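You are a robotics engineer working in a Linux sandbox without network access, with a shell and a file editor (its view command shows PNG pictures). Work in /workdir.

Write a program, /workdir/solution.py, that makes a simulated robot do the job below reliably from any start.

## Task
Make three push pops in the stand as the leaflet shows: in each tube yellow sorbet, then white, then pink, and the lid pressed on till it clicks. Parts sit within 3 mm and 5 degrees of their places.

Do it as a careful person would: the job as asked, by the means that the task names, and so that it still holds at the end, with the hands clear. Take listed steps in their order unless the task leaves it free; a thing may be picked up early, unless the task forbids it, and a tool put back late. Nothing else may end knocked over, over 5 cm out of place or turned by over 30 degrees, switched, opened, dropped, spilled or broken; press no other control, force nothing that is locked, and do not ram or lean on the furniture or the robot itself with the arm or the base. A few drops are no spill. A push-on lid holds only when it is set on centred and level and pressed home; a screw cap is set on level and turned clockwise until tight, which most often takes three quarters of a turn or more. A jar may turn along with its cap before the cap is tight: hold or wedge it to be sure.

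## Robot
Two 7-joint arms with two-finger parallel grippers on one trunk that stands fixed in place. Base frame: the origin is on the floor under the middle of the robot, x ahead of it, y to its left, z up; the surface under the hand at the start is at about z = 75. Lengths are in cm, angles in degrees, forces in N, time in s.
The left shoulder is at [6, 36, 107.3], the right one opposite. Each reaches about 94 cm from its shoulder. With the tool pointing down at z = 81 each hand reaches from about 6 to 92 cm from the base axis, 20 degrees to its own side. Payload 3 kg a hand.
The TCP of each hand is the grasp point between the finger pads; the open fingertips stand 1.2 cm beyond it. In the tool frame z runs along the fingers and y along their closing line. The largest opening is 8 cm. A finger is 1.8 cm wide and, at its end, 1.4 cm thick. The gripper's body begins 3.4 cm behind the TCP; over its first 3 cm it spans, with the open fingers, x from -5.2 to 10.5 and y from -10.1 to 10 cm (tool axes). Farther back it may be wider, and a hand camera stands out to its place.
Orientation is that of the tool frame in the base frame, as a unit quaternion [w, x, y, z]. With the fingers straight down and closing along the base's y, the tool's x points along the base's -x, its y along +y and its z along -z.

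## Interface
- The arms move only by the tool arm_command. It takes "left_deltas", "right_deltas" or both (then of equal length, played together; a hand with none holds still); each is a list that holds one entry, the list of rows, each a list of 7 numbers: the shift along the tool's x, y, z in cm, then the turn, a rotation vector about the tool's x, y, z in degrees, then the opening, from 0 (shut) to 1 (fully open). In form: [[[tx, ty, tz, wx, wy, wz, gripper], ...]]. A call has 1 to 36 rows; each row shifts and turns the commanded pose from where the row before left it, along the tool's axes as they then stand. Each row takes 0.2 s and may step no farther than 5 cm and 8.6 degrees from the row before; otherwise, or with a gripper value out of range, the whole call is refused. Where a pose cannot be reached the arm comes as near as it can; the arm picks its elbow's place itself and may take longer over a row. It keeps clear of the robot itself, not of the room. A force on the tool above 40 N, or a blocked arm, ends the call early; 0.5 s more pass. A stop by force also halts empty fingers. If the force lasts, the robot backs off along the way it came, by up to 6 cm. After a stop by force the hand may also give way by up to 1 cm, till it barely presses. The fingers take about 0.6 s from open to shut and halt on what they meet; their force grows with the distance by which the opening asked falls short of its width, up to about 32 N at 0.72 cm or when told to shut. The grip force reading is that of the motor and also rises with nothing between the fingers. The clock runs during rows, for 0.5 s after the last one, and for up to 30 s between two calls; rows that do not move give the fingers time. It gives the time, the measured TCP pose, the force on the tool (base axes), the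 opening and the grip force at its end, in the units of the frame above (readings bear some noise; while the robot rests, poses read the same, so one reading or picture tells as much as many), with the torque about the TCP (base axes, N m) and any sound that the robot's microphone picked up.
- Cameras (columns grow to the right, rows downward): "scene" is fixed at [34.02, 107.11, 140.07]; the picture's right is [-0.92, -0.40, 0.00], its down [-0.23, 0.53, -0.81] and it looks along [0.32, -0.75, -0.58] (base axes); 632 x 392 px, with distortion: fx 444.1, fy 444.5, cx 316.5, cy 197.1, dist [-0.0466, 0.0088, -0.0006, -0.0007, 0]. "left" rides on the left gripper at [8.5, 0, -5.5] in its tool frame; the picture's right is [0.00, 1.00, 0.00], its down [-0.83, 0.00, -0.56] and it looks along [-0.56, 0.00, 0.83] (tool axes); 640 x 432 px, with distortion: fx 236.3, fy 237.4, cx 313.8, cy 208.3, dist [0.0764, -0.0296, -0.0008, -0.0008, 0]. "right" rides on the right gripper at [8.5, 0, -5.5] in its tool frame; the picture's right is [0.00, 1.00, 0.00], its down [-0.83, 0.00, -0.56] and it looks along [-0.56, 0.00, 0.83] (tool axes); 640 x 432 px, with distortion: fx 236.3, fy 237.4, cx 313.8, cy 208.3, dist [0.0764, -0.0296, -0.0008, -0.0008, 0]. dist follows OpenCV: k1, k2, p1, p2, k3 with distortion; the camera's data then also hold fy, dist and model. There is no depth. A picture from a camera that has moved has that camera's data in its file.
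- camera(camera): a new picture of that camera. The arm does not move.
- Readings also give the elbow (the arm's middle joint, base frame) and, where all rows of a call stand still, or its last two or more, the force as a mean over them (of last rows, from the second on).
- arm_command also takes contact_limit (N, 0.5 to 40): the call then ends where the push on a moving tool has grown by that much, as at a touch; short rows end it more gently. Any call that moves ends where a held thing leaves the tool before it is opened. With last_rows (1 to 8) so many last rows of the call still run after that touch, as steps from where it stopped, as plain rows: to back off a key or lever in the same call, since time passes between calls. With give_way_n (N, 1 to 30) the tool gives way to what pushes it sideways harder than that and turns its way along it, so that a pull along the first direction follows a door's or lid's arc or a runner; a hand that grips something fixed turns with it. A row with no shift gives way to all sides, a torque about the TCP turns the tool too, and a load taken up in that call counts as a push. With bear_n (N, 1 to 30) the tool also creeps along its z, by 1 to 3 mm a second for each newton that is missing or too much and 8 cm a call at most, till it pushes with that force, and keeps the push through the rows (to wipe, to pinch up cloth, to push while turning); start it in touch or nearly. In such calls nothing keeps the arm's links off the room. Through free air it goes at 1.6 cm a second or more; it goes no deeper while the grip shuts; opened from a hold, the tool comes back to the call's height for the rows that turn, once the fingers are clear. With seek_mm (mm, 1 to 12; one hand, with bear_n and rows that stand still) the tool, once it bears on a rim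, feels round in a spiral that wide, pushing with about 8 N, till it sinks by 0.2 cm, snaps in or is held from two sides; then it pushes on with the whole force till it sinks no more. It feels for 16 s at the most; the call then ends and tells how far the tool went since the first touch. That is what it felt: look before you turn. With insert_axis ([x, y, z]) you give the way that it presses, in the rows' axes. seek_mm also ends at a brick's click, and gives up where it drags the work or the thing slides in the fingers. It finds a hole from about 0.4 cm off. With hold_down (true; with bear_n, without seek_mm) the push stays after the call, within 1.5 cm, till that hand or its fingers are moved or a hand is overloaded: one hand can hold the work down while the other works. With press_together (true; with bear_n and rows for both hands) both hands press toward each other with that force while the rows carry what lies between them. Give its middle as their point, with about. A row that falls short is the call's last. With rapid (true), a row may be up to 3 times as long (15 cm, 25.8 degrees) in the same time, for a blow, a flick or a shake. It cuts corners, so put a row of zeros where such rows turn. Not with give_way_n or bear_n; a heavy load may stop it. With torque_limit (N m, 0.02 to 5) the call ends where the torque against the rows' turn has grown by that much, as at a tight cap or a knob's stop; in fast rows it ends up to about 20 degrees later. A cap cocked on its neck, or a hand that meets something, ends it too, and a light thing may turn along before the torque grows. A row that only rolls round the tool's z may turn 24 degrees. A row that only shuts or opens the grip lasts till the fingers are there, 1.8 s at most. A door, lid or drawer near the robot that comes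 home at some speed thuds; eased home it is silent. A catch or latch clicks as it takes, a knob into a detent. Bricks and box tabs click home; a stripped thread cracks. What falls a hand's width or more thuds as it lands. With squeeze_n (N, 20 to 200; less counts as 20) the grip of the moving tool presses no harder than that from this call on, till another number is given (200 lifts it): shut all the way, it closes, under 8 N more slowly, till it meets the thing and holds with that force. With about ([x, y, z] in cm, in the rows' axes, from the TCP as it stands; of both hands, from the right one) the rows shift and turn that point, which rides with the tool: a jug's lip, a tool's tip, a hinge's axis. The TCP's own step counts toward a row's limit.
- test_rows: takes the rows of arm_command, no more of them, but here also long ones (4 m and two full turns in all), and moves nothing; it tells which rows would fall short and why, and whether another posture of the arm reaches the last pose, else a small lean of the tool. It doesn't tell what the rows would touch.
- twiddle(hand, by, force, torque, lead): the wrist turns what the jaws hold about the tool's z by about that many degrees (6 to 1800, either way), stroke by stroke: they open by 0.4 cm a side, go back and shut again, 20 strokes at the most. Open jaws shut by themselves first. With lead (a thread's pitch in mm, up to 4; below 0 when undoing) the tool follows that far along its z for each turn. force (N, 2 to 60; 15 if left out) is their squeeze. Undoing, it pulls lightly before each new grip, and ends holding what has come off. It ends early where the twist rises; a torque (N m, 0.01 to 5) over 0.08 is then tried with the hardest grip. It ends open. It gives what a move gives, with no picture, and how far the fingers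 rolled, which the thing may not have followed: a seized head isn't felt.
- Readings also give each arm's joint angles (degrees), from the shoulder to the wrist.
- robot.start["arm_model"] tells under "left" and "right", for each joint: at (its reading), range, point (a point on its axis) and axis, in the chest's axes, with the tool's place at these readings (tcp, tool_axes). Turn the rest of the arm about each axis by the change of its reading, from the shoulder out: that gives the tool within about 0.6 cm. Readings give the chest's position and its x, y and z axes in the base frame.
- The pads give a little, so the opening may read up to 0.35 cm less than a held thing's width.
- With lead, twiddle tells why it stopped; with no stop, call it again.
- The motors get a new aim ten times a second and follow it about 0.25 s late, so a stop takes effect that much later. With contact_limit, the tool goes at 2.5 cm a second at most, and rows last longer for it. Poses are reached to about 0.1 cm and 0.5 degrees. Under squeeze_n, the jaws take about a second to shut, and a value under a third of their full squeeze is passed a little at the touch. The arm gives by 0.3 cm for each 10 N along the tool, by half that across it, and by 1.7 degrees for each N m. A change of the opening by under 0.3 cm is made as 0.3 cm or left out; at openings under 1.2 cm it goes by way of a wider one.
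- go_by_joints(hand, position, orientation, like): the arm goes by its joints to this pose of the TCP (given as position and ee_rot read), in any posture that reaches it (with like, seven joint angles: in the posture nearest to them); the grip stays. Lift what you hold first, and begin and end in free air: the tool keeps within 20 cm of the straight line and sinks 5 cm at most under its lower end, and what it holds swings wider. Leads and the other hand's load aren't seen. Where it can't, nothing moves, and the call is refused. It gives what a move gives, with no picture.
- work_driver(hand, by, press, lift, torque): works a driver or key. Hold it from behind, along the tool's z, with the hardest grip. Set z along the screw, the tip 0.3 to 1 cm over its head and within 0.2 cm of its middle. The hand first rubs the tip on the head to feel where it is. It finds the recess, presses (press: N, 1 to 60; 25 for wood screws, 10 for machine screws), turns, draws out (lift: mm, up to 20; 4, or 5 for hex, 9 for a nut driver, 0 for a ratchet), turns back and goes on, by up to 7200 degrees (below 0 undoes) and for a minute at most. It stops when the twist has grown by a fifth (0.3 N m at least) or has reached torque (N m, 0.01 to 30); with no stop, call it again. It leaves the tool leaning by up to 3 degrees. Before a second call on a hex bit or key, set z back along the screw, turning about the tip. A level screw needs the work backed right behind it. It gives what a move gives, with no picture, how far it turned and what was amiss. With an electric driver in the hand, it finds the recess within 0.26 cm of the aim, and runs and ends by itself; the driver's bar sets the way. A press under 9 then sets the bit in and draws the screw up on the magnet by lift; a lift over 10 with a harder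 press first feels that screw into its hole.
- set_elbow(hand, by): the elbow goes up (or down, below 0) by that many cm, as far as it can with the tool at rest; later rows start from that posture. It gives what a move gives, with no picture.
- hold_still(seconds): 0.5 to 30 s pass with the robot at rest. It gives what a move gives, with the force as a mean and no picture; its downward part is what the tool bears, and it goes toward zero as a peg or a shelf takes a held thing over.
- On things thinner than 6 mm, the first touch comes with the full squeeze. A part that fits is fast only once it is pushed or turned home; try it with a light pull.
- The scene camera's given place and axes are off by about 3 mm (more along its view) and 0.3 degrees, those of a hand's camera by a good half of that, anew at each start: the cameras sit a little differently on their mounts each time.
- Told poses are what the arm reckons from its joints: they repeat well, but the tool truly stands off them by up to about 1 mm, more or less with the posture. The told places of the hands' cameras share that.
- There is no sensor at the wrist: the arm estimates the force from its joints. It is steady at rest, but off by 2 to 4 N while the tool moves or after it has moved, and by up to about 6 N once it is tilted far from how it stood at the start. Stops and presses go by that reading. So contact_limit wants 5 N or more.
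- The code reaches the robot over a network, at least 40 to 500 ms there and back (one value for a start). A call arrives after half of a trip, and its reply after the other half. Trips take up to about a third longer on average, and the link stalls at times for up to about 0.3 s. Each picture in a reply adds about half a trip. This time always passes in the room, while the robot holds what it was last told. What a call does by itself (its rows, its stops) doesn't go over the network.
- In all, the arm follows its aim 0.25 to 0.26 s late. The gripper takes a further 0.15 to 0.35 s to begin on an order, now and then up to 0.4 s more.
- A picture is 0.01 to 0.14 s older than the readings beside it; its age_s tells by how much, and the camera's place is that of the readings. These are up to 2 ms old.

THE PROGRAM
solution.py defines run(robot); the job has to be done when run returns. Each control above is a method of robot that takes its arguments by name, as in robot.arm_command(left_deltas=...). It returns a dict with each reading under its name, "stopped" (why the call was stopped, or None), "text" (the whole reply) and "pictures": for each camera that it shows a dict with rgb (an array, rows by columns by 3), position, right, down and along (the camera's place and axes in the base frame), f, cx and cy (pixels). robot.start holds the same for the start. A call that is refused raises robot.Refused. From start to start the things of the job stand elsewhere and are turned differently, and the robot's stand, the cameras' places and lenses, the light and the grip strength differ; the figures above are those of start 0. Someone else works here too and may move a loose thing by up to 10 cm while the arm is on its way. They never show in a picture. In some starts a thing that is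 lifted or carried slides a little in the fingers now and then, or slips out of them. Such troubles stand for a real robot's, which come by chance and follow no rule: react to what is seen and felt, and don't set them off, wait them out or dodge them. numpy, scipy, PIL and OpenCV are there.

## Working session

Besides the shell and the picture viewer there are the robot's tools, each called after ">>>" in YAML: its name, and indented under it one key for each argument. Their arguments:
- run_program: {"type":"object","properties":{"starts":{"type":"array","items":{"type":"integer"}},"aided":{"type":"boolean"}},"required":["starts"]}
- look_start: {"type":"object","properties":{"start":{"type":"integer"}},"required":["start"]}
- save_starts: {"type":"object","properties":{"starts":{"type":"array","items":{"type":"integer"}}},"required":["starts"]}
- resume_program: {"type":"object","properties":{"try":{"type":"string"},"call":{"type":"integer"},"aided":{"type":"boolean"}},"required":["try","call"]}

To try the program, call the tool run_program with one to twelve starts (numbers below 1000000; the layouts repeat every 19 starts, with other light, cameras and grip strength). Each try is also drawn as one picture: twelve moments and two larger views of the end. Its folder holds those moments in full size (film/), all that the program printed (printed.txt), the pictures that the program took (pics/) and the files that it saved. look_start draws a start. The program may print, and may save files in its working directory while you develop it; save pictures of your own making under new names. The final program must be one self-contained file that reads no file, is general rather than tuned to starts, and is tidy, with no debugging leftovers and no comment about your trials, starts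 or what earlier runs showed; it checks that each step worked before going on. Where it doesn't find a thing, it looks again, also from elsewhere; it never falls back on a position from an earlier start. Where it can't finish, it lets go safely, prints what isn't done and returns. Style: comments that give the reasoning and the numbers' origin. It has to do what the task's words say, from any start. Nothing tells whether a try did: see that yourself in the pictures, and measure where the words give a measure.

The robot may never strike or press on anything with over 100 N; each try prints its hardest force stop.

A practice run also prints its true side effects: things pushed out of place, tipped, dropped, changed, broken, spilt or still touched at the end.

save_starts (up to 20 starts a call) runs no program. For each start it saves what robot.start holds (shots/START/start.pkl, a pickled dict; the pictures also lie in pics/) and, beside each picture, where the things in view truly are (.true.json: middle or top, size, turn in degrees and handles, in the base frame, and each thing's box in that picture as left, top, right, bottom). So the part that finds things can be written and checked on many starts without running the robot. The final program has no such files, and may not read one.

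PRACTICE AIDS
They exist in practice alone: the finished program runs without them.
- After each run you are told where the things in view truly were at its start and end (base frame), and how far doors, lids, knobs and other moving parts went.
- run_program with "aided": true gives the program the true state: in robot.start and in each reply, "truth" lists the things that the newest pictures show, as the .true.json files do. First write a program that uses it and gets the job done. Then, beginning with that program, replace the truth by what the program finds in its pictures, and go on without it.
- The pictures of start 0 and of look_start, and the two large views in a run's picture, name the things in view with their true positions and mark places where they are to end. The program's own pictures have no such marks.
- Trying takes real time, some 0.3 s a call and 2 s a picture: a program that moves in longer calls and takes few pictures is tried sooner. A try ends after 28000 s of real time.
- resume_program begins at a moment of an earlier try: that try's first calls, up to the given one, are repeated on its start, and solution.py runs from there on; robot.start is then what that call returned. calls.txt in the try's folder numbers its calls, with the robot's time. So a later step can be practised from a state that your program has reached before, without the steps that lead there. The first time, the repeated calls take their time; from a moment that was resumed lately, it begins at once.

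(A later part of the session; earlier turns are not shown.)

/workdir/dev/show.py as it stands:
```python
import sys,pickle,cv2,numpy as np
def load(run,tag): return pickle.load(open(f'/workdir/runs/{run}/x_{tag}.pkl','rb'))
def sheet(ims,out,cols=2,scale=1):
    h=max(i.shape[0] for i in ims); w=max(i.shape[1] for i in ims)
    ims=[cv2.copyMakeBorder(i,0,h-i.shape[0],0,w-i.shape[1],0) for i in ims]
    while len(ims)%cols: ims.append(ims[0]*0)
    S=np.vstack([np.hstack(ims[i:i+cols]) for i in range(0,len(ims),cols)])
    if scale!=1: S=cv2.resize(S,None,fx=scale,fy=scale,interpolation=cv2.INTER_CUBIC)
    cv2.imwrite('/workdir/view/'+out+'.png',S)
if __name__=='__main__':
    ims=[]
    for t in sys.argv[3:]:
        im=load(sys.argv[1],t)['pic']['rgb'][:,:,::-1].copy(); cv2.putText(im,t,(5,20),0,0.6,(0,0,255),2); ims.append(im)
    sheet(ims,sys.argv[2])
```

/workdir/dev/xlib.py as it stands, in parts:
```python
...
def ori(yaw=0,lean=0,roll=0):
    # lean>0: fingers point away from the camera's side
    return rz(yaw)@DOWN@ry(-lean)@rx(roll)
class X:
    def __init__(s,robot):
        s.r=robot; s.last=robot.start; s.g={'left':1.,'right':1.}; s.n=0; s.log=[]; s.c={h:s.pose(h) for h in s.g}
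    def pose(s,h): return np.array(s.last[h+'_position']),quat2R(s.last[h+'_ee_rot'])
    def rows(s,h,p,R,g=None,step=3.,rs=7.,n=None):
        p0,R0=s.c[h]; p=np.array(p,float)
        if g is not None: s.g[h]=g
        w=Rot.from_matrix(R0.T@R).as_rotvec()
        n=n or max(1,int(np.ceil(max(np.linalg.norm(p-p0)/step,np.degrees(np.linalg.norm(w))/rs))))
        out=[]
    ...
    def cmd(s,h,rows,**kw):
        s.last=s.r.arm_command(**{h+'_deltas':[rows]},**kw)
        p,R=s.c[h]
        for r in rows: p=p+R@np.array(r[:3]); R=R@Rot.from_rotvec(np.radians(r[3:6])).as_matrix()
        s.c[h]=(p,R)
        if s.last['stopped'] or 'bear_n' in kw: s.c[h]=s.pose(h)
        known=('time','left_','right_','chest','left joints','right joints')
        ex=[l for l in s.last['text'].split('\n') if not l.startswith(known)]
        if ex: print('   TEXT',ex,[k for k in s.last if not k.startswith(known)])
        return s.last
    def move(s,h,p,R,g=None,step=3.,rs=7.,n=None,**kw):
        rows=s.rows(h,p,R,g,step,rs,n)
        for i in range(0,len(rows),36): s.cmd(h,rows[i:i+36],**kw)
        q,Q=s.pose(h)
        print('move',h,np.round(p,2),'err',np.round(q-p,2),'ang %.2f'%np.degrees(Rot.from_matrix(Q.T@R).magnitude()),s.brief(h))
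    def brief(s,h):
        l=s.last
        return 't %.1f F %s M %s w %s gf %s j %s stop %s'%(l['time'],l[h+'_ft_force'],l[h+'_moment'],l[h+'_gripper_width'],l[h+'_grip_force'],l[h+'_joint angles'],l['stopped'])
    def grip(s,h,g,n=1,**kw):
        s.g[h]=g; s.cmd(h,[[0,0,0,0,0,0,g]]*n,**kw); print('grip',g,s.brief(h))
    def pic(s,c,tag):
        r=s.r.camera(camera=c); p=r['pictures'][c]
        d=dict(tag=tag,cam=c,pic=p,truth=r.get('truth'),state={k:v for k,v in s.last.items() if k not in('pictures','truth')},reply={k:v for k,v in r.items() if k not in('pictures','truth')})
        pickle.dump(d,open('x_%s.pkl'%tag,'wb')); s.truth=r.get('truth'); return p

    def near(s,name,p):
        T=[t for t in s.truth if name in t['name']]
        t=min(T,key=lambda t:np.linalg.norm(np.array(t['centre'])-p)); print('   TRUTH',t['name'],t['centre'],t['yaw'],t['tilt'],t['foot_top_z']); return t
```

View /workdir/view/a.png

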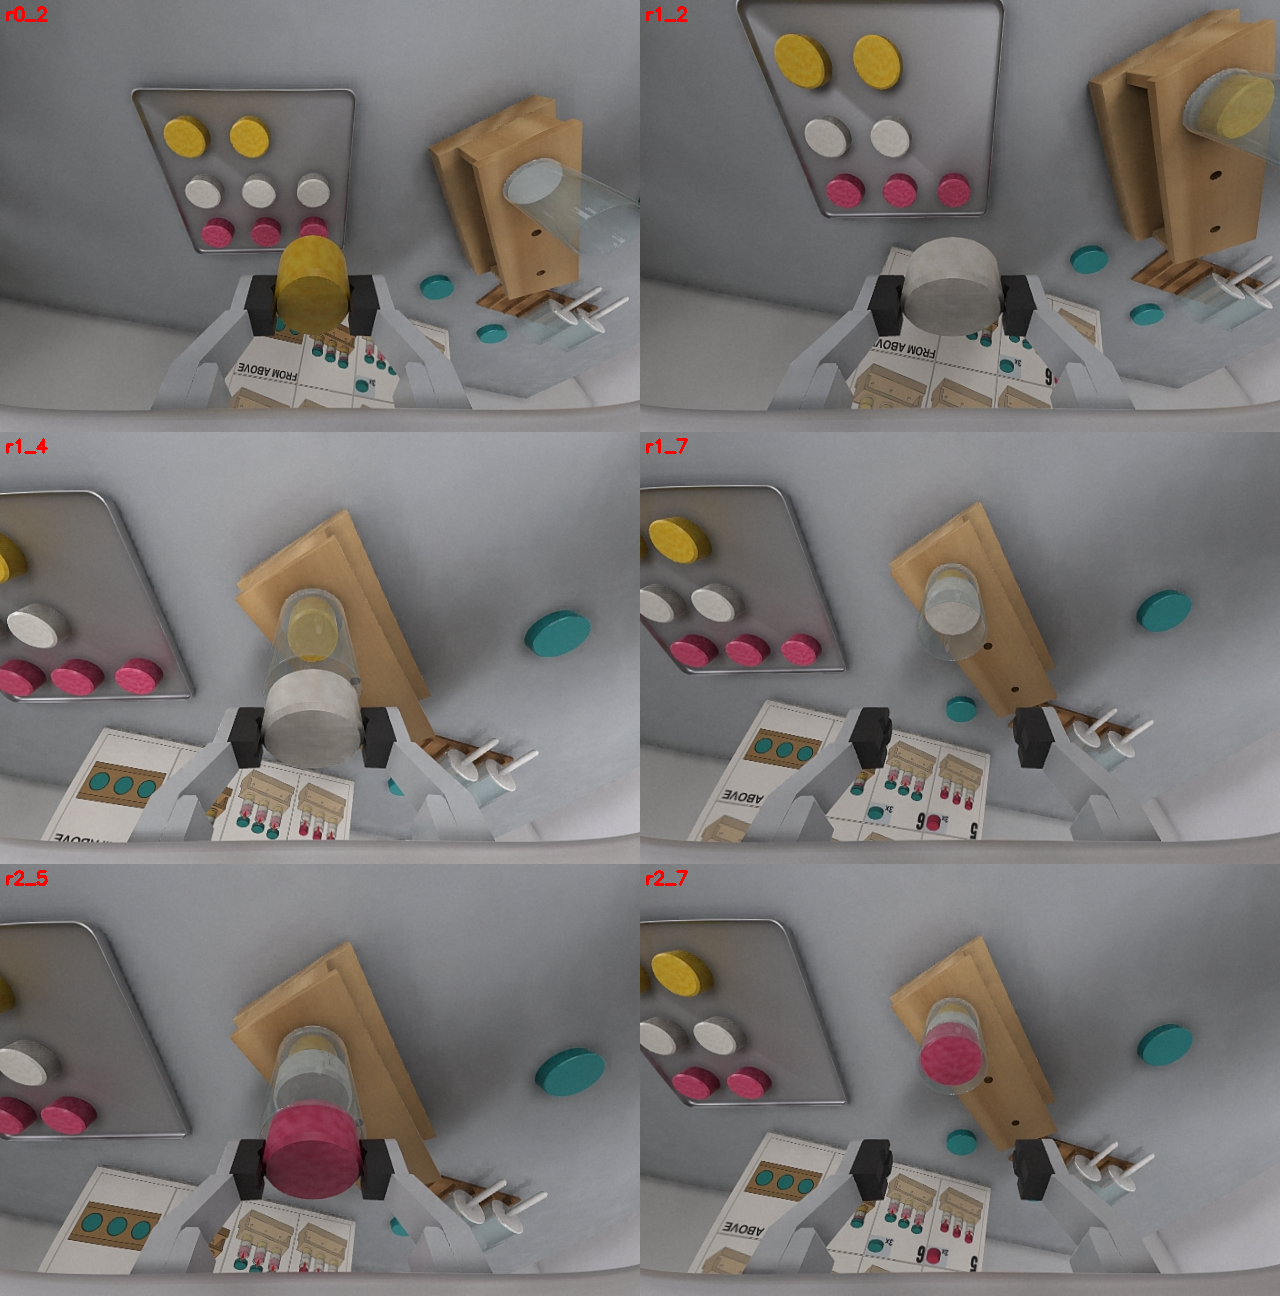

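```bash
cd /workdir; grep -n "11[3-9]\.[0-9] s" runs/004_start0/calls.txt; cd dev; python3 - <<'E'
s=open('xlib.py').read()
s=s.replace("if ex: print('   TEXT',ex,[k for k in s.last if not k.startswith(known)])","if ex: print('   TEXT',[e[:130] for e in ex],[k for k in s.last if not k.startswith(known+('stopped','text','truth','pictures'))])")
s=s.replace("return 't %.1f F %s M %s w %s gf %s j %s stop %s'%(l['time'],l[h+'_ft_force'],l[h+'_moment'],l[h+'_gripper_width'],l[h+'_grip_force'],l[h+'_joint angles'],l['stopped'])","return 't %.1f F %s w %s gf %s'%(l['time'],l[h+'_ft_force'],l[h+'_gripper_width'],l[h+'_grip_force'])")
s=s.replace("        print('move',h","        if kw or s.verbose: print('move',h").replace("class X:","class X:\n    verbose=False")
open('xlib.py','w').write(s)
E
cat > e3.py <<'E'
def run(robot):
    x=X(robot); L='left'; Z=np.array([0,0,1.]); h=np.array([54.4,31.0,82.8])
    x.g[L]=7.2/8
    p=[77.2,41.9]; Rr=ori(0)
    x.move(L,[*p,98],Rr)
    x.move(L,[*p,82],Rr); x.pic(L,'l0'); p=x.near('lid',[*p,76])['centre'][:2]
    x.move(L,[*p,82],Rr)
    x.move(L,[*p,76.5],Rr,step=1,contact_limit=10)
    x.grip(L,0); x.pic(L,'l1')
    x.move(L,[*p,98],Rr); x.pic(L,'l2'); x.near('lid',[*p,98])
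    Rr=ori(53)
    x.move(L,h+Z*15,Rr)
    x.move(L,h+Z*(7.4+3),Rr); x.pic(L,'l3'); x.near('lid',h+Z*9)
    x.move(L,h+Z*(7.4-0.5),Rr,step=.2,contact_limit=6); x.pic(L,'l4'); x.near('lid',h+Z*7)
    for k in range(4):
        x.cmd(L,[[0,0,0,0,0,0,0]]*8,bear_n=[8,15,22,30][k]); print(x.brief(L),x.last['left_position']); x.pic(L,'l5_%d'%k); x.near('lid',h+Z*7)
    x.grip(L,7/8); x.move(L,h+Z*16,Rr); x.pic(L,'l6'); x.near('lid',h+Z*7); x.near('tube',h)
    Rr=ori(22)
    P=[[62.6,4.3],[69.0,7.0],[75.5,9.7],[65.2,-2.2],[71.7,0.5],[78.2,3.2]]
    W=[[4.25,4.2,4.15,4.1,4.1,4.1,4.05,4.05],[4.2,4.15,4.1,4.1,4.05,4.05,4.0,4.0],[4.2,4.15,4.1,4.1,4.0,4.0,3.9,3.9],[4.1,3.8],[4.1,3.7],[4.1,3.6]]
    x.move(L,[*P[0],98],Rr,g=5.6/8)
    for p,ws in zip(P,W):
        x.move(L,[*p,81],Rr)
        x.move(L,[*p,77.55],Rr)
        print('round',p)
        for w in ws:
            x.g[L]=w/8; x.cmd(L,[[0,0,0,0,0,0,w/8]]); a=(x.last['left_gripper_width'],x.last['left_grip_force'])
            r=robot.hold_still(seconds=1); b=(r['left_gripper_width'],r['left_grip_force'])
            x.g[L]=4.8/8; x.cmd(L,[[0,0,0,0,0,0,4.8/8]]); print('  ',w,a,b,x.last['left_gripper_width'])
        x.grip(L,5.6/8); x.move(L,[*p,81],Rr)
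    x.move(L,[66,7,86],Rr); x.pic(L,'tray')
    print('done')
E
cat xlib.py e3.py > ../solution.py
```

```text
85:85 113.8 s arm_command
86:86 114.0 s camera
87:87 115.5 s arm_command
88:88 115.7 s camera
89:89 118.6 s arm_command
```

>>> resume_program:
  try: "004_start0"
  call: 87
  aided: true

```text
start 0: the program ran to its end; ended at 481 s after 142 calls; force stops 6, the hardest at 60 N; side effects: pops passion1 broken; pops berry1 broken; pops passion2 broken; picture: runs/005_start0/film.png
truly, at the start (base frame, cm): push pop stand middle [58.9, 37.0, 78.9], turned 53.0 degrees; push pop tube middle [72.1, 70.2, 78.0], turned -90.0 degrees; passion fruit sorbet round middle [59.9, 10.7, 76.5], turned -67.0 degrees; coconut sorbet round middle [66.3, 13.4, 76.5], turned -67.0 degrees; raspberry sorbet round middle [72.8, 16.1, 76.5], turned -67.0 degrees; push pop tube middle [72.1, 63.0, 78.0], turned -90.0 degrees; passion fruit sorbet round middle [62.6, 4.3, 76.5], turned -67.0 degrees; coconut sorbet round middle [69.0, 7.0, 76.5], turned -67.0 degrees; raspberry sorbet round middle [75.5, 9.7, 76.5], turned -67.0 degrees; push pop tube middle [72.1, 55.8, 78.0], turned -90.0 degrees; passion fruit sorbet round middle [65.2, -2.2, 76.5], turned -67.0 degrees; coconut sorbet round middle [71.7, 0.5, 76.5], turned -67.0 degrees; raspberry sorbet round middle [78.2, 3.2, 76.5], turned -67.0 degrees; push pop lid middle [85.2, 61.9, 75.7], turned -67.0 degrees; push pop lid middle [50.0, 58.2, 75.7], turned 122.0 degrees; push pop lid middle [77.2, 41.9, 75.7], turned 82.0 degrees
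truly, at the end (base frame, cm): push pop stand middle [58.7, 36.9, 78.9], turned 52.0 degrees; push pop tube middle [72.1, 70.2, 78.0], turned -90.0 degrees; passion fruit sorbet round middle [63.5, -3.3, 77.3], turned -67.0 degrees; coconut sorbet round middle [65.3, -2.2, 77.6], turned -66.0 degrees; raspberry sorbet round middle [67.1, -1.5, 77.6], turned -68.0 degrees; push pop tube middle [72.1, 63.0, 78.0], turned -90.0 degrees; passion fruit sorbet round middle [59.1, 2.4, 76.2], turned -75.0 degrees; coconut sorbet round middle [67.3, 4.4, 76.5], turned -70.0 degrees; raspberry sorbet round middle [73.9, 6.4, 76.5], turned -69.0 degrees; push pop tube middle [62.5, -3.5, 77.8], turned 113.0 degrees; passion fruit sorbet round middle [61.2, -6.6, 76.5], turned -79.0 degrees; coconut sorbet round middle [70.5, -4.8, 76.5], turned -60.0 degrees; raspberry sorbet round middle [76.6, -0.7, 76.5], turned -63.0 degrees; push pop lid middle [85.2, 61.9, 75.7], turned -67.0 degrees; push pop lid middle [50.0, 58.2, 75.7], turned 122.0 degrees; push pop lid middle [75.2, 33.5, 75.7], turned 85.0 degrees
e hardest at 60 N'] ['stops so far']
   3.9 (3.99, 3.7) (3.99, 4.5) 4.8
   TEXT ['stops so far: 6, the hardest at 60 N'] ['stops so far']
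   TEXT ['stops so far: 6, the hardest at 60 N'] ['stops so far']
   3.9 (4.02, 4.0) (4.02, 3.5) 4.8
   TEXT ['stops so far: 6, the hardest at 60 N'] ['stops so far']
grip 0.7 t 436.1 F [-1.2, 0.7, -0.4] w 5.61 gf 0.2
   TEXT ['stops so far: 6, the hardest at 60 N'] ['stops so far']
   TEXT ['stops so far: 6, the hardest at 60 N'] ['stops so far']
   TEXT ['stops so far: 6, the hardest at 60 N'] ['stops so far']
round [65.2, -2.2]
   TEXT ['stops so far: 6, the hardest at 60 N'] ['stops so far']
   TEXT ['stops so far: 6, the hardest at 60 N'] ['stops so far']
   4.1 (4.71, 25.6) (4.71, 25.6) 4.8
   TEXT ['stops so far: 6, the hardest at 60 N'] ['stops so far']
   TEXT ['stops so far: 6, the hardest at 60 N'] ['stops so far']
   3.8 (4.68, 28.2) (4.68, 28.3) 4.8
   TEXT ['stops so far: 6, the hardest at 60 N'] ['stops so far']
grip 0.7 t 450.8 F [-1.4, -0.3, -2.1] w 5.58 gf 0.1
   TEXT ['stops so far: 6, the hardest at 60 N'] ['stops so far']
   TEXT ['stops so far: 6, the hardest at 60 N'] ['stops so far']
   TEXT ['stops so far: 6, the hardest at 60 N'] ['stops so far']
round [71.7, 0.5]
   TEXT ['stops so far: 6, the hardest at 60 N'] ['stops so far']
   TEXT ['stops so far: 6, the hardest at 60 N'] ['stops so far']
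   4.1 (4.08, 0.0) (4.08, 0.2) 4.8
   TEXT ['stops so far: 6, the hardest at 60 N'] ['stops so far']
   TEXT ['stops so far: 6, the hardest at 60 N'] ['stops so far']
   3.7 (3.69, 0.0) (3.69, 0.0) 4.8
   TEXT ['stops so far: 6, the hardest at 60 N'] ['stops so far']
grip 0.7 t 464.2 F [1.1, 0.4, 1.1] w 5.58 gf 0.1
   TEXT ['stops so far: 6, the hardest at 60 N'] ['stops so far']
   TEXT ['stops so far: 6, the hardest at 60 N'] ['stops so far']
   TEXT ['stops so far: 6, the hardest at 60 N'] ['stops so far']
round [78.2, 3.2]
   TEXT ['stops so far: 6, the hardest at 60 N'] ['stops so far']
   TEXT ['stops so far: 6, the hardest at 60 N'] ['stops so far']
   4.1 (4.08, 0.0) (4.08, 0.1) 4.77
   TEXT ['stops so far: 6, the hardest at 60 N'] ['stops so far']
   TEXT ['stops so far: 6, the hardest at 60 N'] ['stops so far']
   3.6 (3.57, 0.0) (3.57, 0.1) 4.77
   TEXT ['stops so far: 6, the hardest at 60 N'] ['stops so far']
grip 0.7 t 477.9 F [-1.1, 2.5, -0.5] w 5.58 gf 0.1
   TEXT ['stops so far: 6, the hardest at 60 N'] ['stops so far']
   TEXT ['stops so far: 6, the hardest at 60 N'] ['stops so far']
done
```

```bash
cd /workdir; grep -v "stops so far" runs/005_start0/printed.txt | cut -c1-170 | head -64;  python3 dev/show.py 005_start0 a l0 l2 l4 l6
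```

```text
   TRUTH push pop lid [77.2, 41.9, 75.7] 82.0 0 [75.0, 76.3]
   TEXT ["stopped in row 6 (left hand): the force on the tool changed by as much as was asked; the commanded pose now lies on the row's line"] []
move left [77.2 41.9 76.5] err [ 0.05 -0.08  1.32] ang 0.50 t 124.3 F [-0.4, -1.2, 0.5] w 7.2 gf 0.0
grip 0 t 126.2 F [0.1, 0.9, 1.5] w 0.0 gf 22.3
   TRUTH push pop lid [75.2, 33.5, 75.7] 85.0 0 [75.0, 76.4]
   TRUTH push pop lid [75.2, 33.5, 75.7] 85.0 0 [75.0, 76.4]
   TEXT ["stopped in row 14 (left hand): the force on the tool changed by as much as was asked; the commanded pose now lies on the row's lin"] []
move left [54.4 31.  89.7] err [-0.11  0.07  1.2 ] ang 0.64 t 136.6 F [-0.2, 0.2, 2.1] w 0.0 gf 22.4
   TRUTH push pop lid [75.2, 33.5, 75.7] 85.0 0 [75.0, 76.4]
t 139.3 F [-0.7, -1.0, 7.6] w 0.0 gf 22.3 [54.36, 31.08, 90.76]
   TRUTH push pop lid [75.2, 33.5, 75.7] 85.0 0 [75.0, 76.4]
t 142.0 F [0.5, 2.7, 15.2] w 0.0 gf 22.3 [54.4, 31.04, 90.64]
   TRUTH push pop lid [75.2, 33.5, 75.7] 85.0 0 [75.0, 76.4]
t 144.7 F [-3.8, 1.1, 20.8] w 0.0 gf 23.1 [54.47, 31.07, 90.21]
   TRUTH push pop lid [75.2, 33.5, 75.7] 85.0 0 [75.0, 76.4]
t 147.4 F [-3.5, -1.5, 28.5] w 0.0 gf 22.9 [54.49, 31.12, 89.75]
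   TRUTH push pop lid [75.2, 33.5, 75.7] 85.0 0 [75.0, 76.4]
grip 0.875 t 154.9 F [0.4, -0.5, 0.2] w 1.68 gf 0.0
   TRUTH push pop lid [75.2, 33.5, 75.7] 85.0 0 [75.0, 76.4]
   TRUTH push pop tube [54.0, 30.9, 90.6] -166.0 1 [83.5, 97.7]
round [62.6, 4.3]
   4.25 (1.65, 0.1) (1.65, 0.2) 1.65
   4.2 (1.65, 0.1) (1.65, 0.0) 1.65
   4.15 (1.65, 0.0) (1.65, 0.1) 1.65
   4.1 (1.65, 0.1) (1.65, 0.3) 1.65
   4.1 (1.65, 0.1) (1.65, 0.2) 1.65
   4.1 (1.65, 0.1) (1.65, 0.1) 1.65
   4.05 (1.65, 0.1) (1.65, 0.0) 1.65
   4.05 (1.65, 0.1) (1.65, 0.1) 1.65
grip 0.7 t 275.3 F [0.5, 0.4, 1.2] w 1.65 gf 0.0
round [69.0, 7.0]
   4.2 (1.65, 0.0) (1.65, 0.1) 1.65
   4.15 (1.65, 0.1) (1.65, 0.1) 1.65
   4.1 (1.65, 0.2) (1.65, 0.1) 1.65
   4.1 (1.68, 0.2) (1.68, 0.0) 1.68
   4.05 (1.68, 0.0) (1.68, 0.1) 1.68
   4.05 (1.68, 0.0) (1.68, 0.2) 1.68
   4.0 (1.68, 0.2) (1.68, 0.1) 1.68
   4.0 (1.68, 0.1) (1.68, 0.1) 1.68
grip 0.7 t 391.7 F [1.3, 0.2, -0.5] w 1.68 gf 0.1
round [75.5, 9.7]
   4.2 (4.2, 0.0) (4.2, 0.4) 4.8
   4.15 (4.2, 0.2) (4.2, 0.0) 4.8
   4.1 (4.14, 0.8) (4.14, 0.6) 4.83
   4.1 (3.99, 4.3) (3.99, 3.9) 4.8
   4.0 (4.08, 2.2) (4.08, 2.2) 4.77
   4.0 (4.05, 3.0) (4.05, 2.6) 4.77
   3.9 (3.99, 3.7) (3.99, 4.5) 4.8
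   3.9 (4.02, 4.0) (4.02, 3.5) 4.8
grip 0.7 t 436.1 F [-1.2, 0.7, -0.4] w 5.61 gf 0.2
round [65.2, -2.2]
   4.1 (4.71, 25.6) (4.71, 25.6) 4.8
   3.8 (4.68, 28.2) (4.68, 28.3) 4.8
grip 0.7 t 450.8 F [-1.4, -0.3, -2.1] w 5.58 gf 0.1
round [71.7, 0.5]
   4.1 (4.08, 0.0) (4.08, 0.2) 4.8
   3.7 (3.69, 0.0) (3.69, 0.0) 4.8
grip 0.7 t 464.2 F [1.1, 0.4, 1.1] w 5.58 gf 0.1
round [78.2, 3.2]
   4.1 (4.08, 0.0) (4.08, 0.1) 4.77
   3.6 (3.57, 0.0) (3.57, 0.1) 4.77
grip 0.7 t 477.9 F [-1.1, 2.5, -0.5] w 5.58 gf 0.1
done
```

View /workdir/view/a.png

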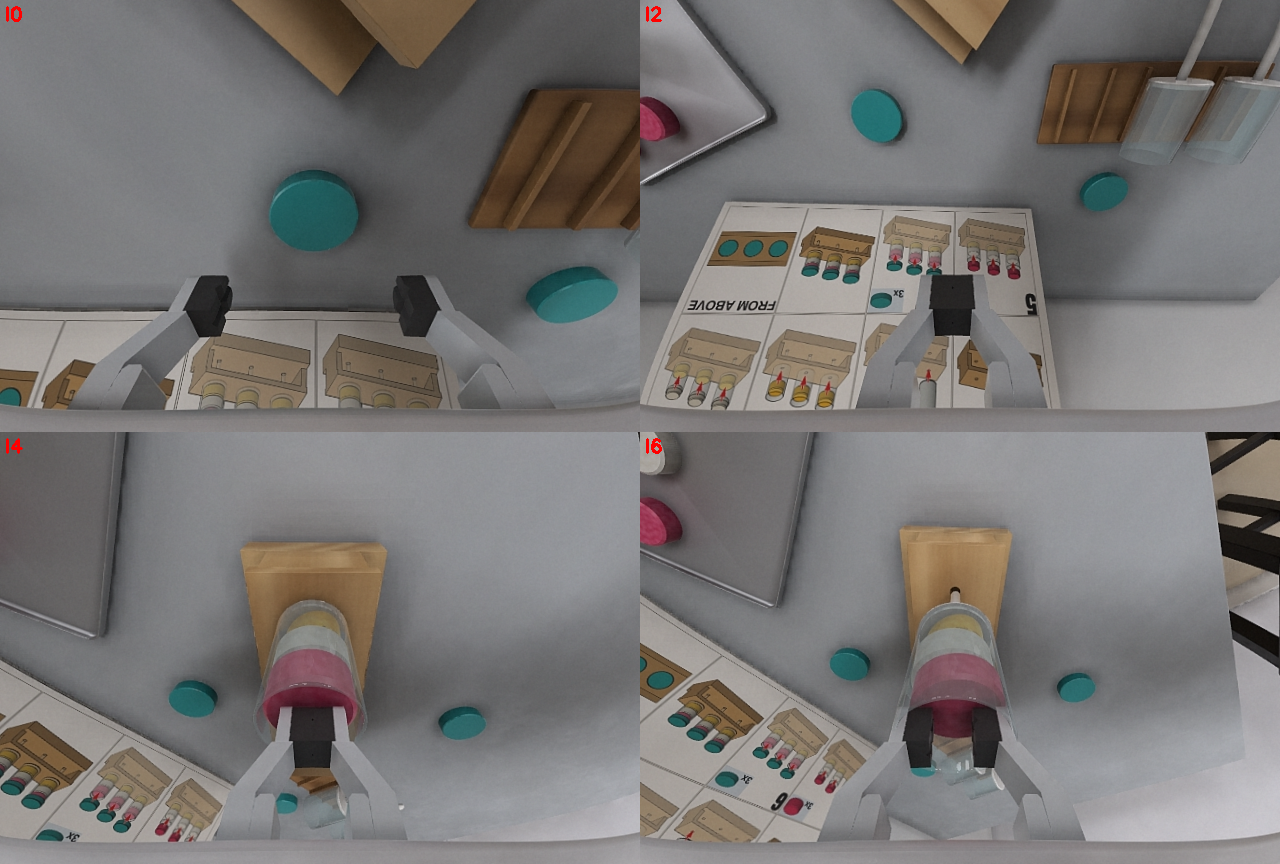

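```bash
cd /workdir; grep -n " 51\.[0-9] s" runs/004_start0/calls.txt; cd dev; sed -i "s/known=('time',/known=('stops so','time',/" xlib.py
cat > e4.py <<'E'
def run(robot):
    x=X(robot); L='left'; Z=np.array([0,0,1.]); h=np.array([54.4,31.0,82.8])
    x.g[L]=7.4/8
    p=[77.2,41.9]; Rr=ori(0)
    for k in range(3):
        x.move(L,[*p,98],Rr)
        for z in (84,82,80,79):
            x.move(L,[*p,z],Rr); x.pic(L,'l0_%d_%d'%(k,z)); q=x.near('lid',[*p,76])['centre'][:2]
        if np.hypot(q[0]-p[0],q[1]-p[1])<.1:
            x.move(L,[*p,76.5],Rr,step=1,contact_limit=10); x.pic(L,'l0b'); q=x.near('lid',[*p,76])['centre'][:2]
        if np.hypot(q[0]-p[0],q[1]-p[1])<.1: break
        x.move(L,[*p,85],Rr); p=q
    x.grip(L,0); x.pic(L,'l1')
    if x.last['left_gripper_width']<4: return
    x.move(L,[*p,98],Rr); x.pic(L,'l2'); x.near('lid',[*p,98])
    Rr=ori(53)
    x.move(L,h+Z*15,Rr)
    x.move(L,h+Z*(7.4+3),Rr); x.pic(L,'l3'); x.near('lid',h+Z*9)
    x.move(L,h+Z*(7.4-0.5),Rr,step=.2,contact_limit=6); x.pic(L,'l4'); x.near('lid',h+Z*7)
    for k in range(4):
        x.cmd(L,[[0,0,0,0,0,0,0]]*8,bear_n=[8,15,22,30][k]); print(x.brief(L),x.last['left_position']); x.pic(L,'l5_%d'%k); x.near('lid',h+Z*7)
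    x.grip(L,7/8); x.move(L,h+Z*16,Rr); x.pic(L,'l6'); x.near('lid',h+Z*7); x.near('tube',h)
    Rr=ori(22)
    P=[[62.6,4.3],[69.0,7.0],[75.5,9.7],[65.2,-2.2],[78.2,3.2]]
    W=[[4.1]*3+[4.0]*4+[3.9]*3,[4.1]*3+[4.05]*3+[4.0]*3,[4.0]*4+[3.95]*4,[4.0,3.8,4.0,3.7,4.0],[4.0,3.6,4.0,3.5,4.0]]
    x.move(L,[*P[0],98],Rr,g=5.6/8)
    for p,ws in zip(P,W):
        x.move(L,[*p,81],Rr)
        x.move(L,[*p,77.55],Rr)
        o=[]
        for w in ws:
            x.g[L]=w/8; x.cmd(L,[[0,0,0,0,0,0,w/8]]); a=(x.last['left_gripper_width'],x.last['left_grip_force'])
            x.cmd(L,[[0,0,0,0,0,0,w/8]]*2); b=(x.last['left_gripper_width'],x.last['left_grip_force'])
            x.g[L]=5.6/8; x.cmd(L,[[0,0,0,0,0,0,5.6/8]]); o.append('%s: %s %s %s'%(w,a,b,x.last['left_gripper_width']))
        print('round',p,*o,sep='\n   ')
        x.move(L,[*p,81],Rr)
    x.move(L,[66,7,86],Rr); x.pic(L,'tray')
    print('\n'*3,'.'*1500)
E
cat xlib.py e4.py > ../solution.py
```

```text
33:33 51.1 s arm_command
34:34 51.3 s camera
```

>>> resume_program:
  try: "004_start0"
  call: 33
  aided: true

```text
start 0: the program ran to its end; ended at 64 s after 13 calls; force stops 0; side effects: none; picture: runs/006_start0/film.png
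truly, at the start (base frame, cm): push pop stand middle [58.9, 37.0, 78.9], turned 53.0 degrees; push pop tube middle [72.1, 70.2, 78.0], turned -90.0 degrees; passion fruit sorbet round middle [59.9, 10.7, 76.5], turned -67.0 degrees; coconut sorbet round middle [66.3, 13.4, 76.5], turned -67.0 degrees; raspberry sorbet round middle [72.8, 16.1, 76.5], turned -67.0 degrees; push pop tube middle [72.1, 63.0, 78.0], turned -90.0 degrees; passion fruit sorbet round middle [62.6, 4.3, 76.5], turned -67.0 degrees; coconut sorbet round middle [69.0, 7.0, 76.5], turned -67.0 degrees; raspberry sorbet round middle [75.5, 9.7, 76.5], turned -67.0 degrees; push pop tube middle [72.1, 55.8, 78.0], turned -90.0 degrees; passion fruit sorbet round middle [65.2, -2.2, 76.5], turned -67.0 degrees; coconut sorbet round middle [71.7, 0.5, 76.5], turned -67.0 degrees; raspberry sorbet round middle [78.2, 3.2, 76.5], turned -67.0 degrees; push pop lid middle [85.2, 61.9, 75.7], turned -67.0 degrees; push pop lid middle [50.0, 58.2, 75.7], turned 122.0 degrees; push pop lid middle [77.2, 41.9, 75.7], turned 82.0 degrees
truly, at the end (base frame, cm): push pop stand middle [58.9, 37.0, 78.9], turned 53.0 degrees; push pop tube middle [72.1, 70.2, 78.0], turned -90.0 degrees; passion fruit sorbet round middle [59.9, 10.7, 76.5], turned -67.0 degrees; coconut sorbet round middle [66.3, 13.4, 76.5], turned -67.0 degrees; raspberry sorbet round middle [72.8, 16.1, 76.5], turned -67.0 degrees; push pop tube middle [72.1, 63.0, 78.0], turned -90.0 degrees; passion fruit sorbet round middle [62.6, 4.3, 76.5], turned -67.0 degrees; coconut sorbet round middle [69.0, 7.0, 76.5], turned -67.0 degrees; raspberry sorbet round middle [75.5, 9.7, 76.5], turned -67.0 degrees; push pop tube middle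 [54.4, 31.0, 83.1], turned -168.0 degrees; passion fruit sorbet round middle [65.2, -2.2, 76.5], turned -67.0 degrees; coconut sorbet round middle [71.7, 0.5, 76.5], turned -67.0 degrees; raspberry sorbet round middle [78.2, 3.2, 76.5], turned -67.0 degrees; push pop lid middle [85.2, 61.9, 75.7], turned -67.0 degrees; push pop lid middle [50.0, 58.2, 75.7], turned 122.0 degrees; push pop lid middle [77.2, 41.9, 75.7], turned 82.0 degrees
   TRUTH push pop lid [77.2, 41.9, 75.7] 82.0 0 [75.0, 76.3]
   TRUTH push pop lid [77.2, 41.9, 75.7] 82.0 0 [75.0, 76.3]
   TRUTH push pop lid [77.2, 41.9, 75.7] 82.0 0 [75.0, 76.3]
   TRUTH push pop lid [77.2, 41.9, 75.7] 82.0 0 [75.0, 76.3]
   TEXT ["stopped in row 3 (left hand): the force on the tool changed by as much as was asked; the commanded pose now lies on the row's line"] []
move left [77.2 41.9 76.5] err [ 0.12 -0.22  1.4 ] ang 0.26 t 61.3 F [-1.6, -0.9, 0.9] w 7.41 gf 0.0
   TRUTH push pop lid [77.2, 41.9, 75.7] 82.0 0 [75.0, 76.3]
grip 0 t 63.4 F [-0.8, -0.3, -0.2] w 0.0 gf 25.1
```

```bash
cd /workdir/dev; sed -i "s/p=\[77.2,41.9\]; Rr=ori(0)/p=[50.0,58.2]; Rr=ori(0)/; s/for z in (84,82,80,79)/for z in (82,)/" e4.py; cat xlib.py e4.py > ../solution.py
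```

```text
(no output)
```

>>> resume_program:
  try: "004_start0"
  call: 33
  aided: true

```text
start 0: the program ran to its end; ended at 260 s after 154 calls; force stops 1, the hardest at 40 N; side effects: none; picture: runs/007_start0/film.png
truly, at the start (base frame, cm): push pop stand middle [58.9, 37.0, 78.9], turned 53.0 degrees; push pop tube middle [72.1, 70.2, 78.0], turned -90.0 degrees; passion fruit sorbet round middle [59.9, 10.7, 76.5], turned -67.0 degrees; coconut sorbet round middle [66.3, 13.4, 76.5], turned -67.0 degrees; raspberry sorbet round middle [72.8, 16.1, 76.5], turned -67.0 degrees; push pop tube middle [72.1, 63.0, 78.0], turned -90.0 degrees; passion fruit sorbet round middle [62.6, 4.3, 76.5], turned -67.0 degrees; coconut sorbet round middle [69.0, 7.0, 76.5], turned -67.0 degrees; raspberry sorbet round middle [75.5, 9.7, 76.5], turned -67.0 degrees; push pop tube middle [72.1, 55.8, 78.0], turned -90.0 degrees; passion fruit sorbet round middle [65.2, -2.2, 76.5], turned -67.0 degrees; coconut sorbet round middle [71.7, 0.5, 76.5], turned -67.0 degrees; raspberry sorbet round middle [78.2, 3.2, 76.5], turned -67.0 degrees; push pop lid middle [85.2, 61.9, 75.7], turned -67.0 degrees; push pop lid middle [50.0, 58.2, 75.7], turned 122.0 degrees; push pop lid middle [77.2, 41.9, 75.7], turned 82.0 degrees
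truly, at the end (base frame, cm): push pop stand middle [58.9, 36.9, 78.9], turned 53.0 degrees; push pop tube middle [72.1, 70.2, 78.0], turned -90.0 degrees; passion fruit sorbet round middle [59.9, 10.6, 76.5], turned -67.0 degrees; coconut sorbet round middle [66.3, 13.3, 76.5], turned -67.0 degrees; raspberry sorbet round middle [72.8, 16.0, 76.5], turned -67.0 degrees; push pop tube middle [72.1, 63.0, 78.0], turned -90.0 degrees; passion fruit sorbet round middle [62.6, 4.1, 76.5], turned -67.0 degrees; coconut sorbet round middle [69.0, 7.0, 76.5], turned -67.0 degrees; raspberry sorbet round middle [75.0, 6.3, 76.4], turned -65.0 degrees; push pop tube middle [54.4, 31.0, 83.1], turned -167.0 degrees; passion fruit sorbet round middle [65.3, -2.2, 76.5], turned -67.0 degrees; coconut sorbet round middle [71.8, 0.4, 76.5], turned -67.0 degrees; raspberry sorbet round middle [78.4, 3.4, 76.5], turned -67.0 degrees; push pop lid middle [85.2, 61.9, 75.7], turned -67.0 degrees; push pop lid middle [54.4, 31.0, 89.8], turned 176.0 degrees; push pop lid middle [77.2, 41.9, 75.7], turned 82.0 degrees
the measured one'] []
round
   [75.5, 9.7]
   4.0: (4.05, 3.1) (4.05, 2.8) 5.64
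   4.0: (3.57, 16.8) (3.99, 0.1) 5.58
   4.0: (3.99, 0.2) (3.99, 0.0) 5.58
   4.0: (3.99, 0.1) (3.99, 0.1) 5.58
   3.95: (3.99, 0.1) (3.99, 0.1) 5.58
   3.95: (3.99, 0.0) (3.99, 0.0) 5.58
   3.95: (3.99, 0.1) (3.99, 0.0) 5.58
   3.95: (3.99, 0.0) (3.99, 0.0) 5.58
   TEXT ['stopped in row 1 (left hand): the held thing left the tool; the commanded pose is now the measured one'] []
round
   [65.2, -2.2]
   4.0: (4.08, 3.1) (4.08, 2.7) 5.58
   3.8: (3.99, 6.6) (3.99, 7.4) 5.58
   4.0: (4.08, 2.8) (4.08, 2.8) 5.58
   3.7: (3.93, 8.8) (3.93, 9.6) 5.64
   4.0: (3.75, 23.2) (3.75, 23.1) 5.64
   TEXT ['stopped in row 1 (left hand): the held thing left the tool; the commanded pose is now the measured one'] []
round
   [78.2, 3.2]
   4.0: (3.96, 0.2) (3.96, 0.9) 5.58
   3.6: (3.57, 0.6) (3.57, 0.2) 5.58
   4.0: (3.96, 0.0) (3.96, 0.0) 5.58
   3.5: (3.48, 0.4) (3.48, 0.2) 5.58
   4.0: (3.96, 0.0) (3.96, 0.1) 5.58



 .........................................................................................................................................................................................................................................................................................................................................................................................................................................................................................................................................................................................................................................................................................................................................................................................................................................................................................................................................................................................................................................................................................................................................................................................................................................................................................................................................................................................................................................................................................................................................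...................
```

```bash
cd /workdir; cut -c1-170 runs/007_start0/printed.txt;  python3 dev/show.py 007_start0 a l1 l3 l4 l6
```

```text
   TRUTH push pop lid [50.0, 58.2, 75.7] 122.0 0 [75.0, 76.3]
move left [50.  58.2 76.5] err [ 0.21 -0.16 -0.17] ang 0.58 t 59.1 F [0.6, -1.5, 0.9] w 7.41 gf 0.0
   TRUTH push pop lid [50.0, 58.2, 75.7] 122.0 0 [75.0, 76.3]
grip 0 t 61.5 F [0.5, -2.0, 2.5] w 5.22 gf 32.3
   TRUTH push pop lid [49.9, 58.2, 97.2] 123.0 0 [96.5, 97.9]
   TRUTH push pop lid [54.3, 30.7, 92.5] 176.0 0 [91.8, 93.2]
   TEXT ["stopped in row 11 (left hand): the force on the tool changed by as much as was asked; the commanded pose now lies on the row's lin"] []
move left [54.4 31.  89.7] err [ 0.   -0.11  1.85] ang 0.68 t 71.7 F [-1.3, 0.2, 1.6] w 5.22 gf 32.1
   TRUTH push pop lid [54.3, 30.8, 90.9] 176.0 0 [90.2, 91.6]
t 74.5 F [-1.1, 0.6, 7.4] w 5.22 gf 31.7 [54.43, 30.92, 91.52]
   TRUTH push pop lid [54.4, 30.8, 90.8] 176.0 1 [90.1, 91.6]
t 77.2 F [-2.3, 0.5, 14.1] w 5.22 gf 32.0 [54.43, 30.86, 90.5]
   TRUTH push pop lid [54.4, 30.8, 89.9] 176.0 3 [89.0, 90.7]
   TEXT ['heard: snap'] ['heard']
t 79.8 F [-4.9, 1.7, 22.0] w 5.22 gf 31.4 [54.44, 30.94, 90.41]
   TRUTH push pop lid [54.4, 30.9, 89.8] 176.0 1 [89.1, 90.5]
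t 82.6 F [-7.2, 3.0, 29.4] w 5.22 gf 31.8 [54.49, 30.98, 90.4]
   TRUTH push pop lid [54.4, 30.9, 89.8] 176.0 0 [89.1, 90.5]
grip 0.875 t 85.6 F [-0.5, 0.3, -0.8] w 7.02 gf 0.1
   TRUTH push pop lid [54.4, 31.0, 89.8] 176.0 0 [89.1, 90.5]
   TRUTH push pop tube [54.4, 31.0, 83.1] -167.0 0 [76.0, 90.2]
   TEXT ['stopped in row 2 (left hand): the force on the tool passed its limit at 40 N (the readings are from after the stop); the commanded'] []
   TEXT ['stopped in row 1 (left hand): the held thing left the tool; the commanded pose is now the measured one'] []
round
   [62.6, 4.3]
   4.1: (4.05, 5.3) (4.05, 5.2) 5.64
   4.1: (4.05, 5.2) (4.05, 4.3) 5.64
   4.1: (4.05, 5.0) (4.05, 5.7) 5.64
   4.0: (4.05, 5.3) (4.05, 5.6) 5.64
   4.0: (3.72, 21.8) (4.02, 0.6) 5.64
   4.0: (4.02, 0.2) (4.02, 0.4) 5.64
   4.0: (4.02, 0.2) (4.02, 0.1) 5.64
   3.9: (3.87, 6.2) (3.87, 5.0) 5.58
   3.9: (3.96, 2.2) (3.96, 1.9) 5.64
   3.9: (3.87, 5.4) (3.87, 5.7) 5.58
round
   [69.0, 7.0]
   4.1: (4.17, 4.1) (4.17, 3.6) 5.58
   4.1: (4.17, 3.3) (4.17, 3.4) 5.58
   4.1: (4.17, 2.6) (4.17, 3.1) 5.58
   4.05: (4.17, 4.0) (4.17, 3.9) 5.58
   4.05: (4.17, 3.8) (4.17, 4.2) 5.58
   4.05: (4.14, 12.4) (4.17, 4.1) 5.58
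   4.0: (4.17, 6.2) (4.17, 6.3) 5.55
   4.0: (4.14, 6.1) (4.14, 6.5) 5.55
   4.0: (4.14, 6.2) (4.14, 6.3) 5.55
   TEXT ['stopped in row 1 (left hand): the held thing left the tool; the commanded pose is now the measured one'] []
round
   [75.5, 9.7]
   4.0: (4.05, 3.1) (4.05, 2.8) 5.64
   4.0: (3.57, 16.8) (3.99, 0.1) 5.58
   4.0: (3.99, 0.2) (3.99, 0.0) 5.58
   4.0: (3.99, 0.1) (3.99, 0.1) 5.58
   3.95: (3.99, 0.1) (3.99, 0.1) 5.58
   3.95: (3.99, 0.0) (3.99, 0.0) 5.58
   3.95: (3.99, 0.1) (3.99, 0.0) 5.58
   3.95: (3.99, 0.0) (3.99, 0.0) 5.58
   TEXT ['stopped in row 1 (left hand): the held thing left the tool; the commanded pose is now the measured one'] []
round
   [65.2, -2.2]
   4.0: (4.08, 3.1) (4.08, 2.7) 5.58
   3.8: (3.99, 6.6) (3.99, 7.4) 5.58
   4.0: (4.08, 2.8) (4.08, 2.8) 5.58
   3.7: (3.93, 8.8) (3.93, 9.6) 5.64
   4.0: (3.75, 23.2) (3.75, 23.1) 5.64
   TEXT ['stopped in row 1 (left hand): the held thing left the tool; the commanded pose is now the measured one'] []
round
   [78.2, 3.2]
   4.0: (3.96, 0.2) (3.96, 0.9) 5.58
   3.6: (3.57, 0.6) (3.57, 0.2) 5.58
   4.0: (3.96, 0.0) (3.96, 0.0) 5.58
   3.5: (3.48, 0.4) (3.48, 0.2) 5.58
   4.0: (3.96, 0.0) (3.96, 0.1) 5.58



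 .........................................................................................................................................................................
```

View /workdir/view/a.png

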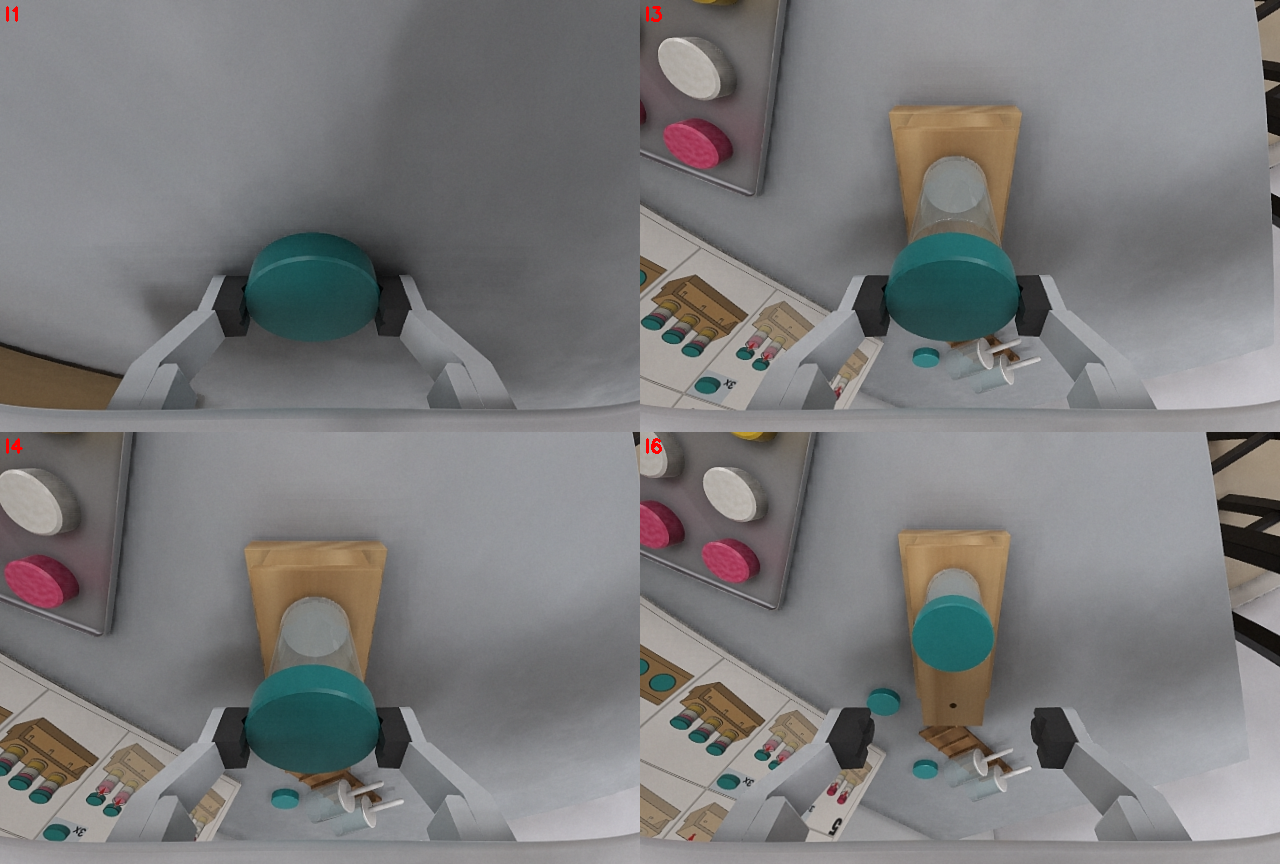

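```bash
cd /workdir/dev; cat > e5.py <<'E'
def run(robot):
    x=X(robot); L='left'
    T=robot.start['truth']
    x.move('right',[45,-25,105],ori(0))
    W=sorted([t for t in T if 'coconut' in t['name']],key=lambda t:-t['centre'][1])
    p=W[0]['centre'][:2]; Rr=ori(W[0]['yaw']+90)
    x.move(L,[*p,100],Rr,g=5.6/8)
    x.move(L,[*p,81],Rr); x.move(L,[*p,77.55],Rr,step=1,contact_limit=10)
    z=lambda w,dz=0:[0,0,dz,0,0,0,w/8]
    S={'A':[[z(4.0)]],
       'B':[[z(4.45)],[z(4.0)]],
       'C':[[z(4.0,.03),z(4.0,-.03),z(4.0,.03),z(4.0,-.03)]],
       'D':[[z(w,.03*(-1)**i) for i,w in enumerate([5.2,4.8,4.4,4.0,4.0,4.0])]],
       'E':[[z(w) for w in (5.2,4.8,4.4,4.0)]]}
    out={k:[] for k in S}
    for n in range(14):
        for k,calls in S.items():
            for rows in calls: r=x.cmd(L,rows)
            a='%.2f/%.0f'%(r['left_gripper_width'],r['left_grip_force'])
            r=robot.hold_still(seconds=.5)
            if abs(r['left_grip_force']-float(a.split('/')[1]))>2: a+='>%.2f/%.0f'%(r['left_gripper_width'],r['left_grip_force'])
            x.cmd(L,[z(5.6)]); out[k].append(a)
    for k in S: print(k,*out[k])
E
cat xlib.py e5.py > ../solution.py
```

```text
(no output)
```

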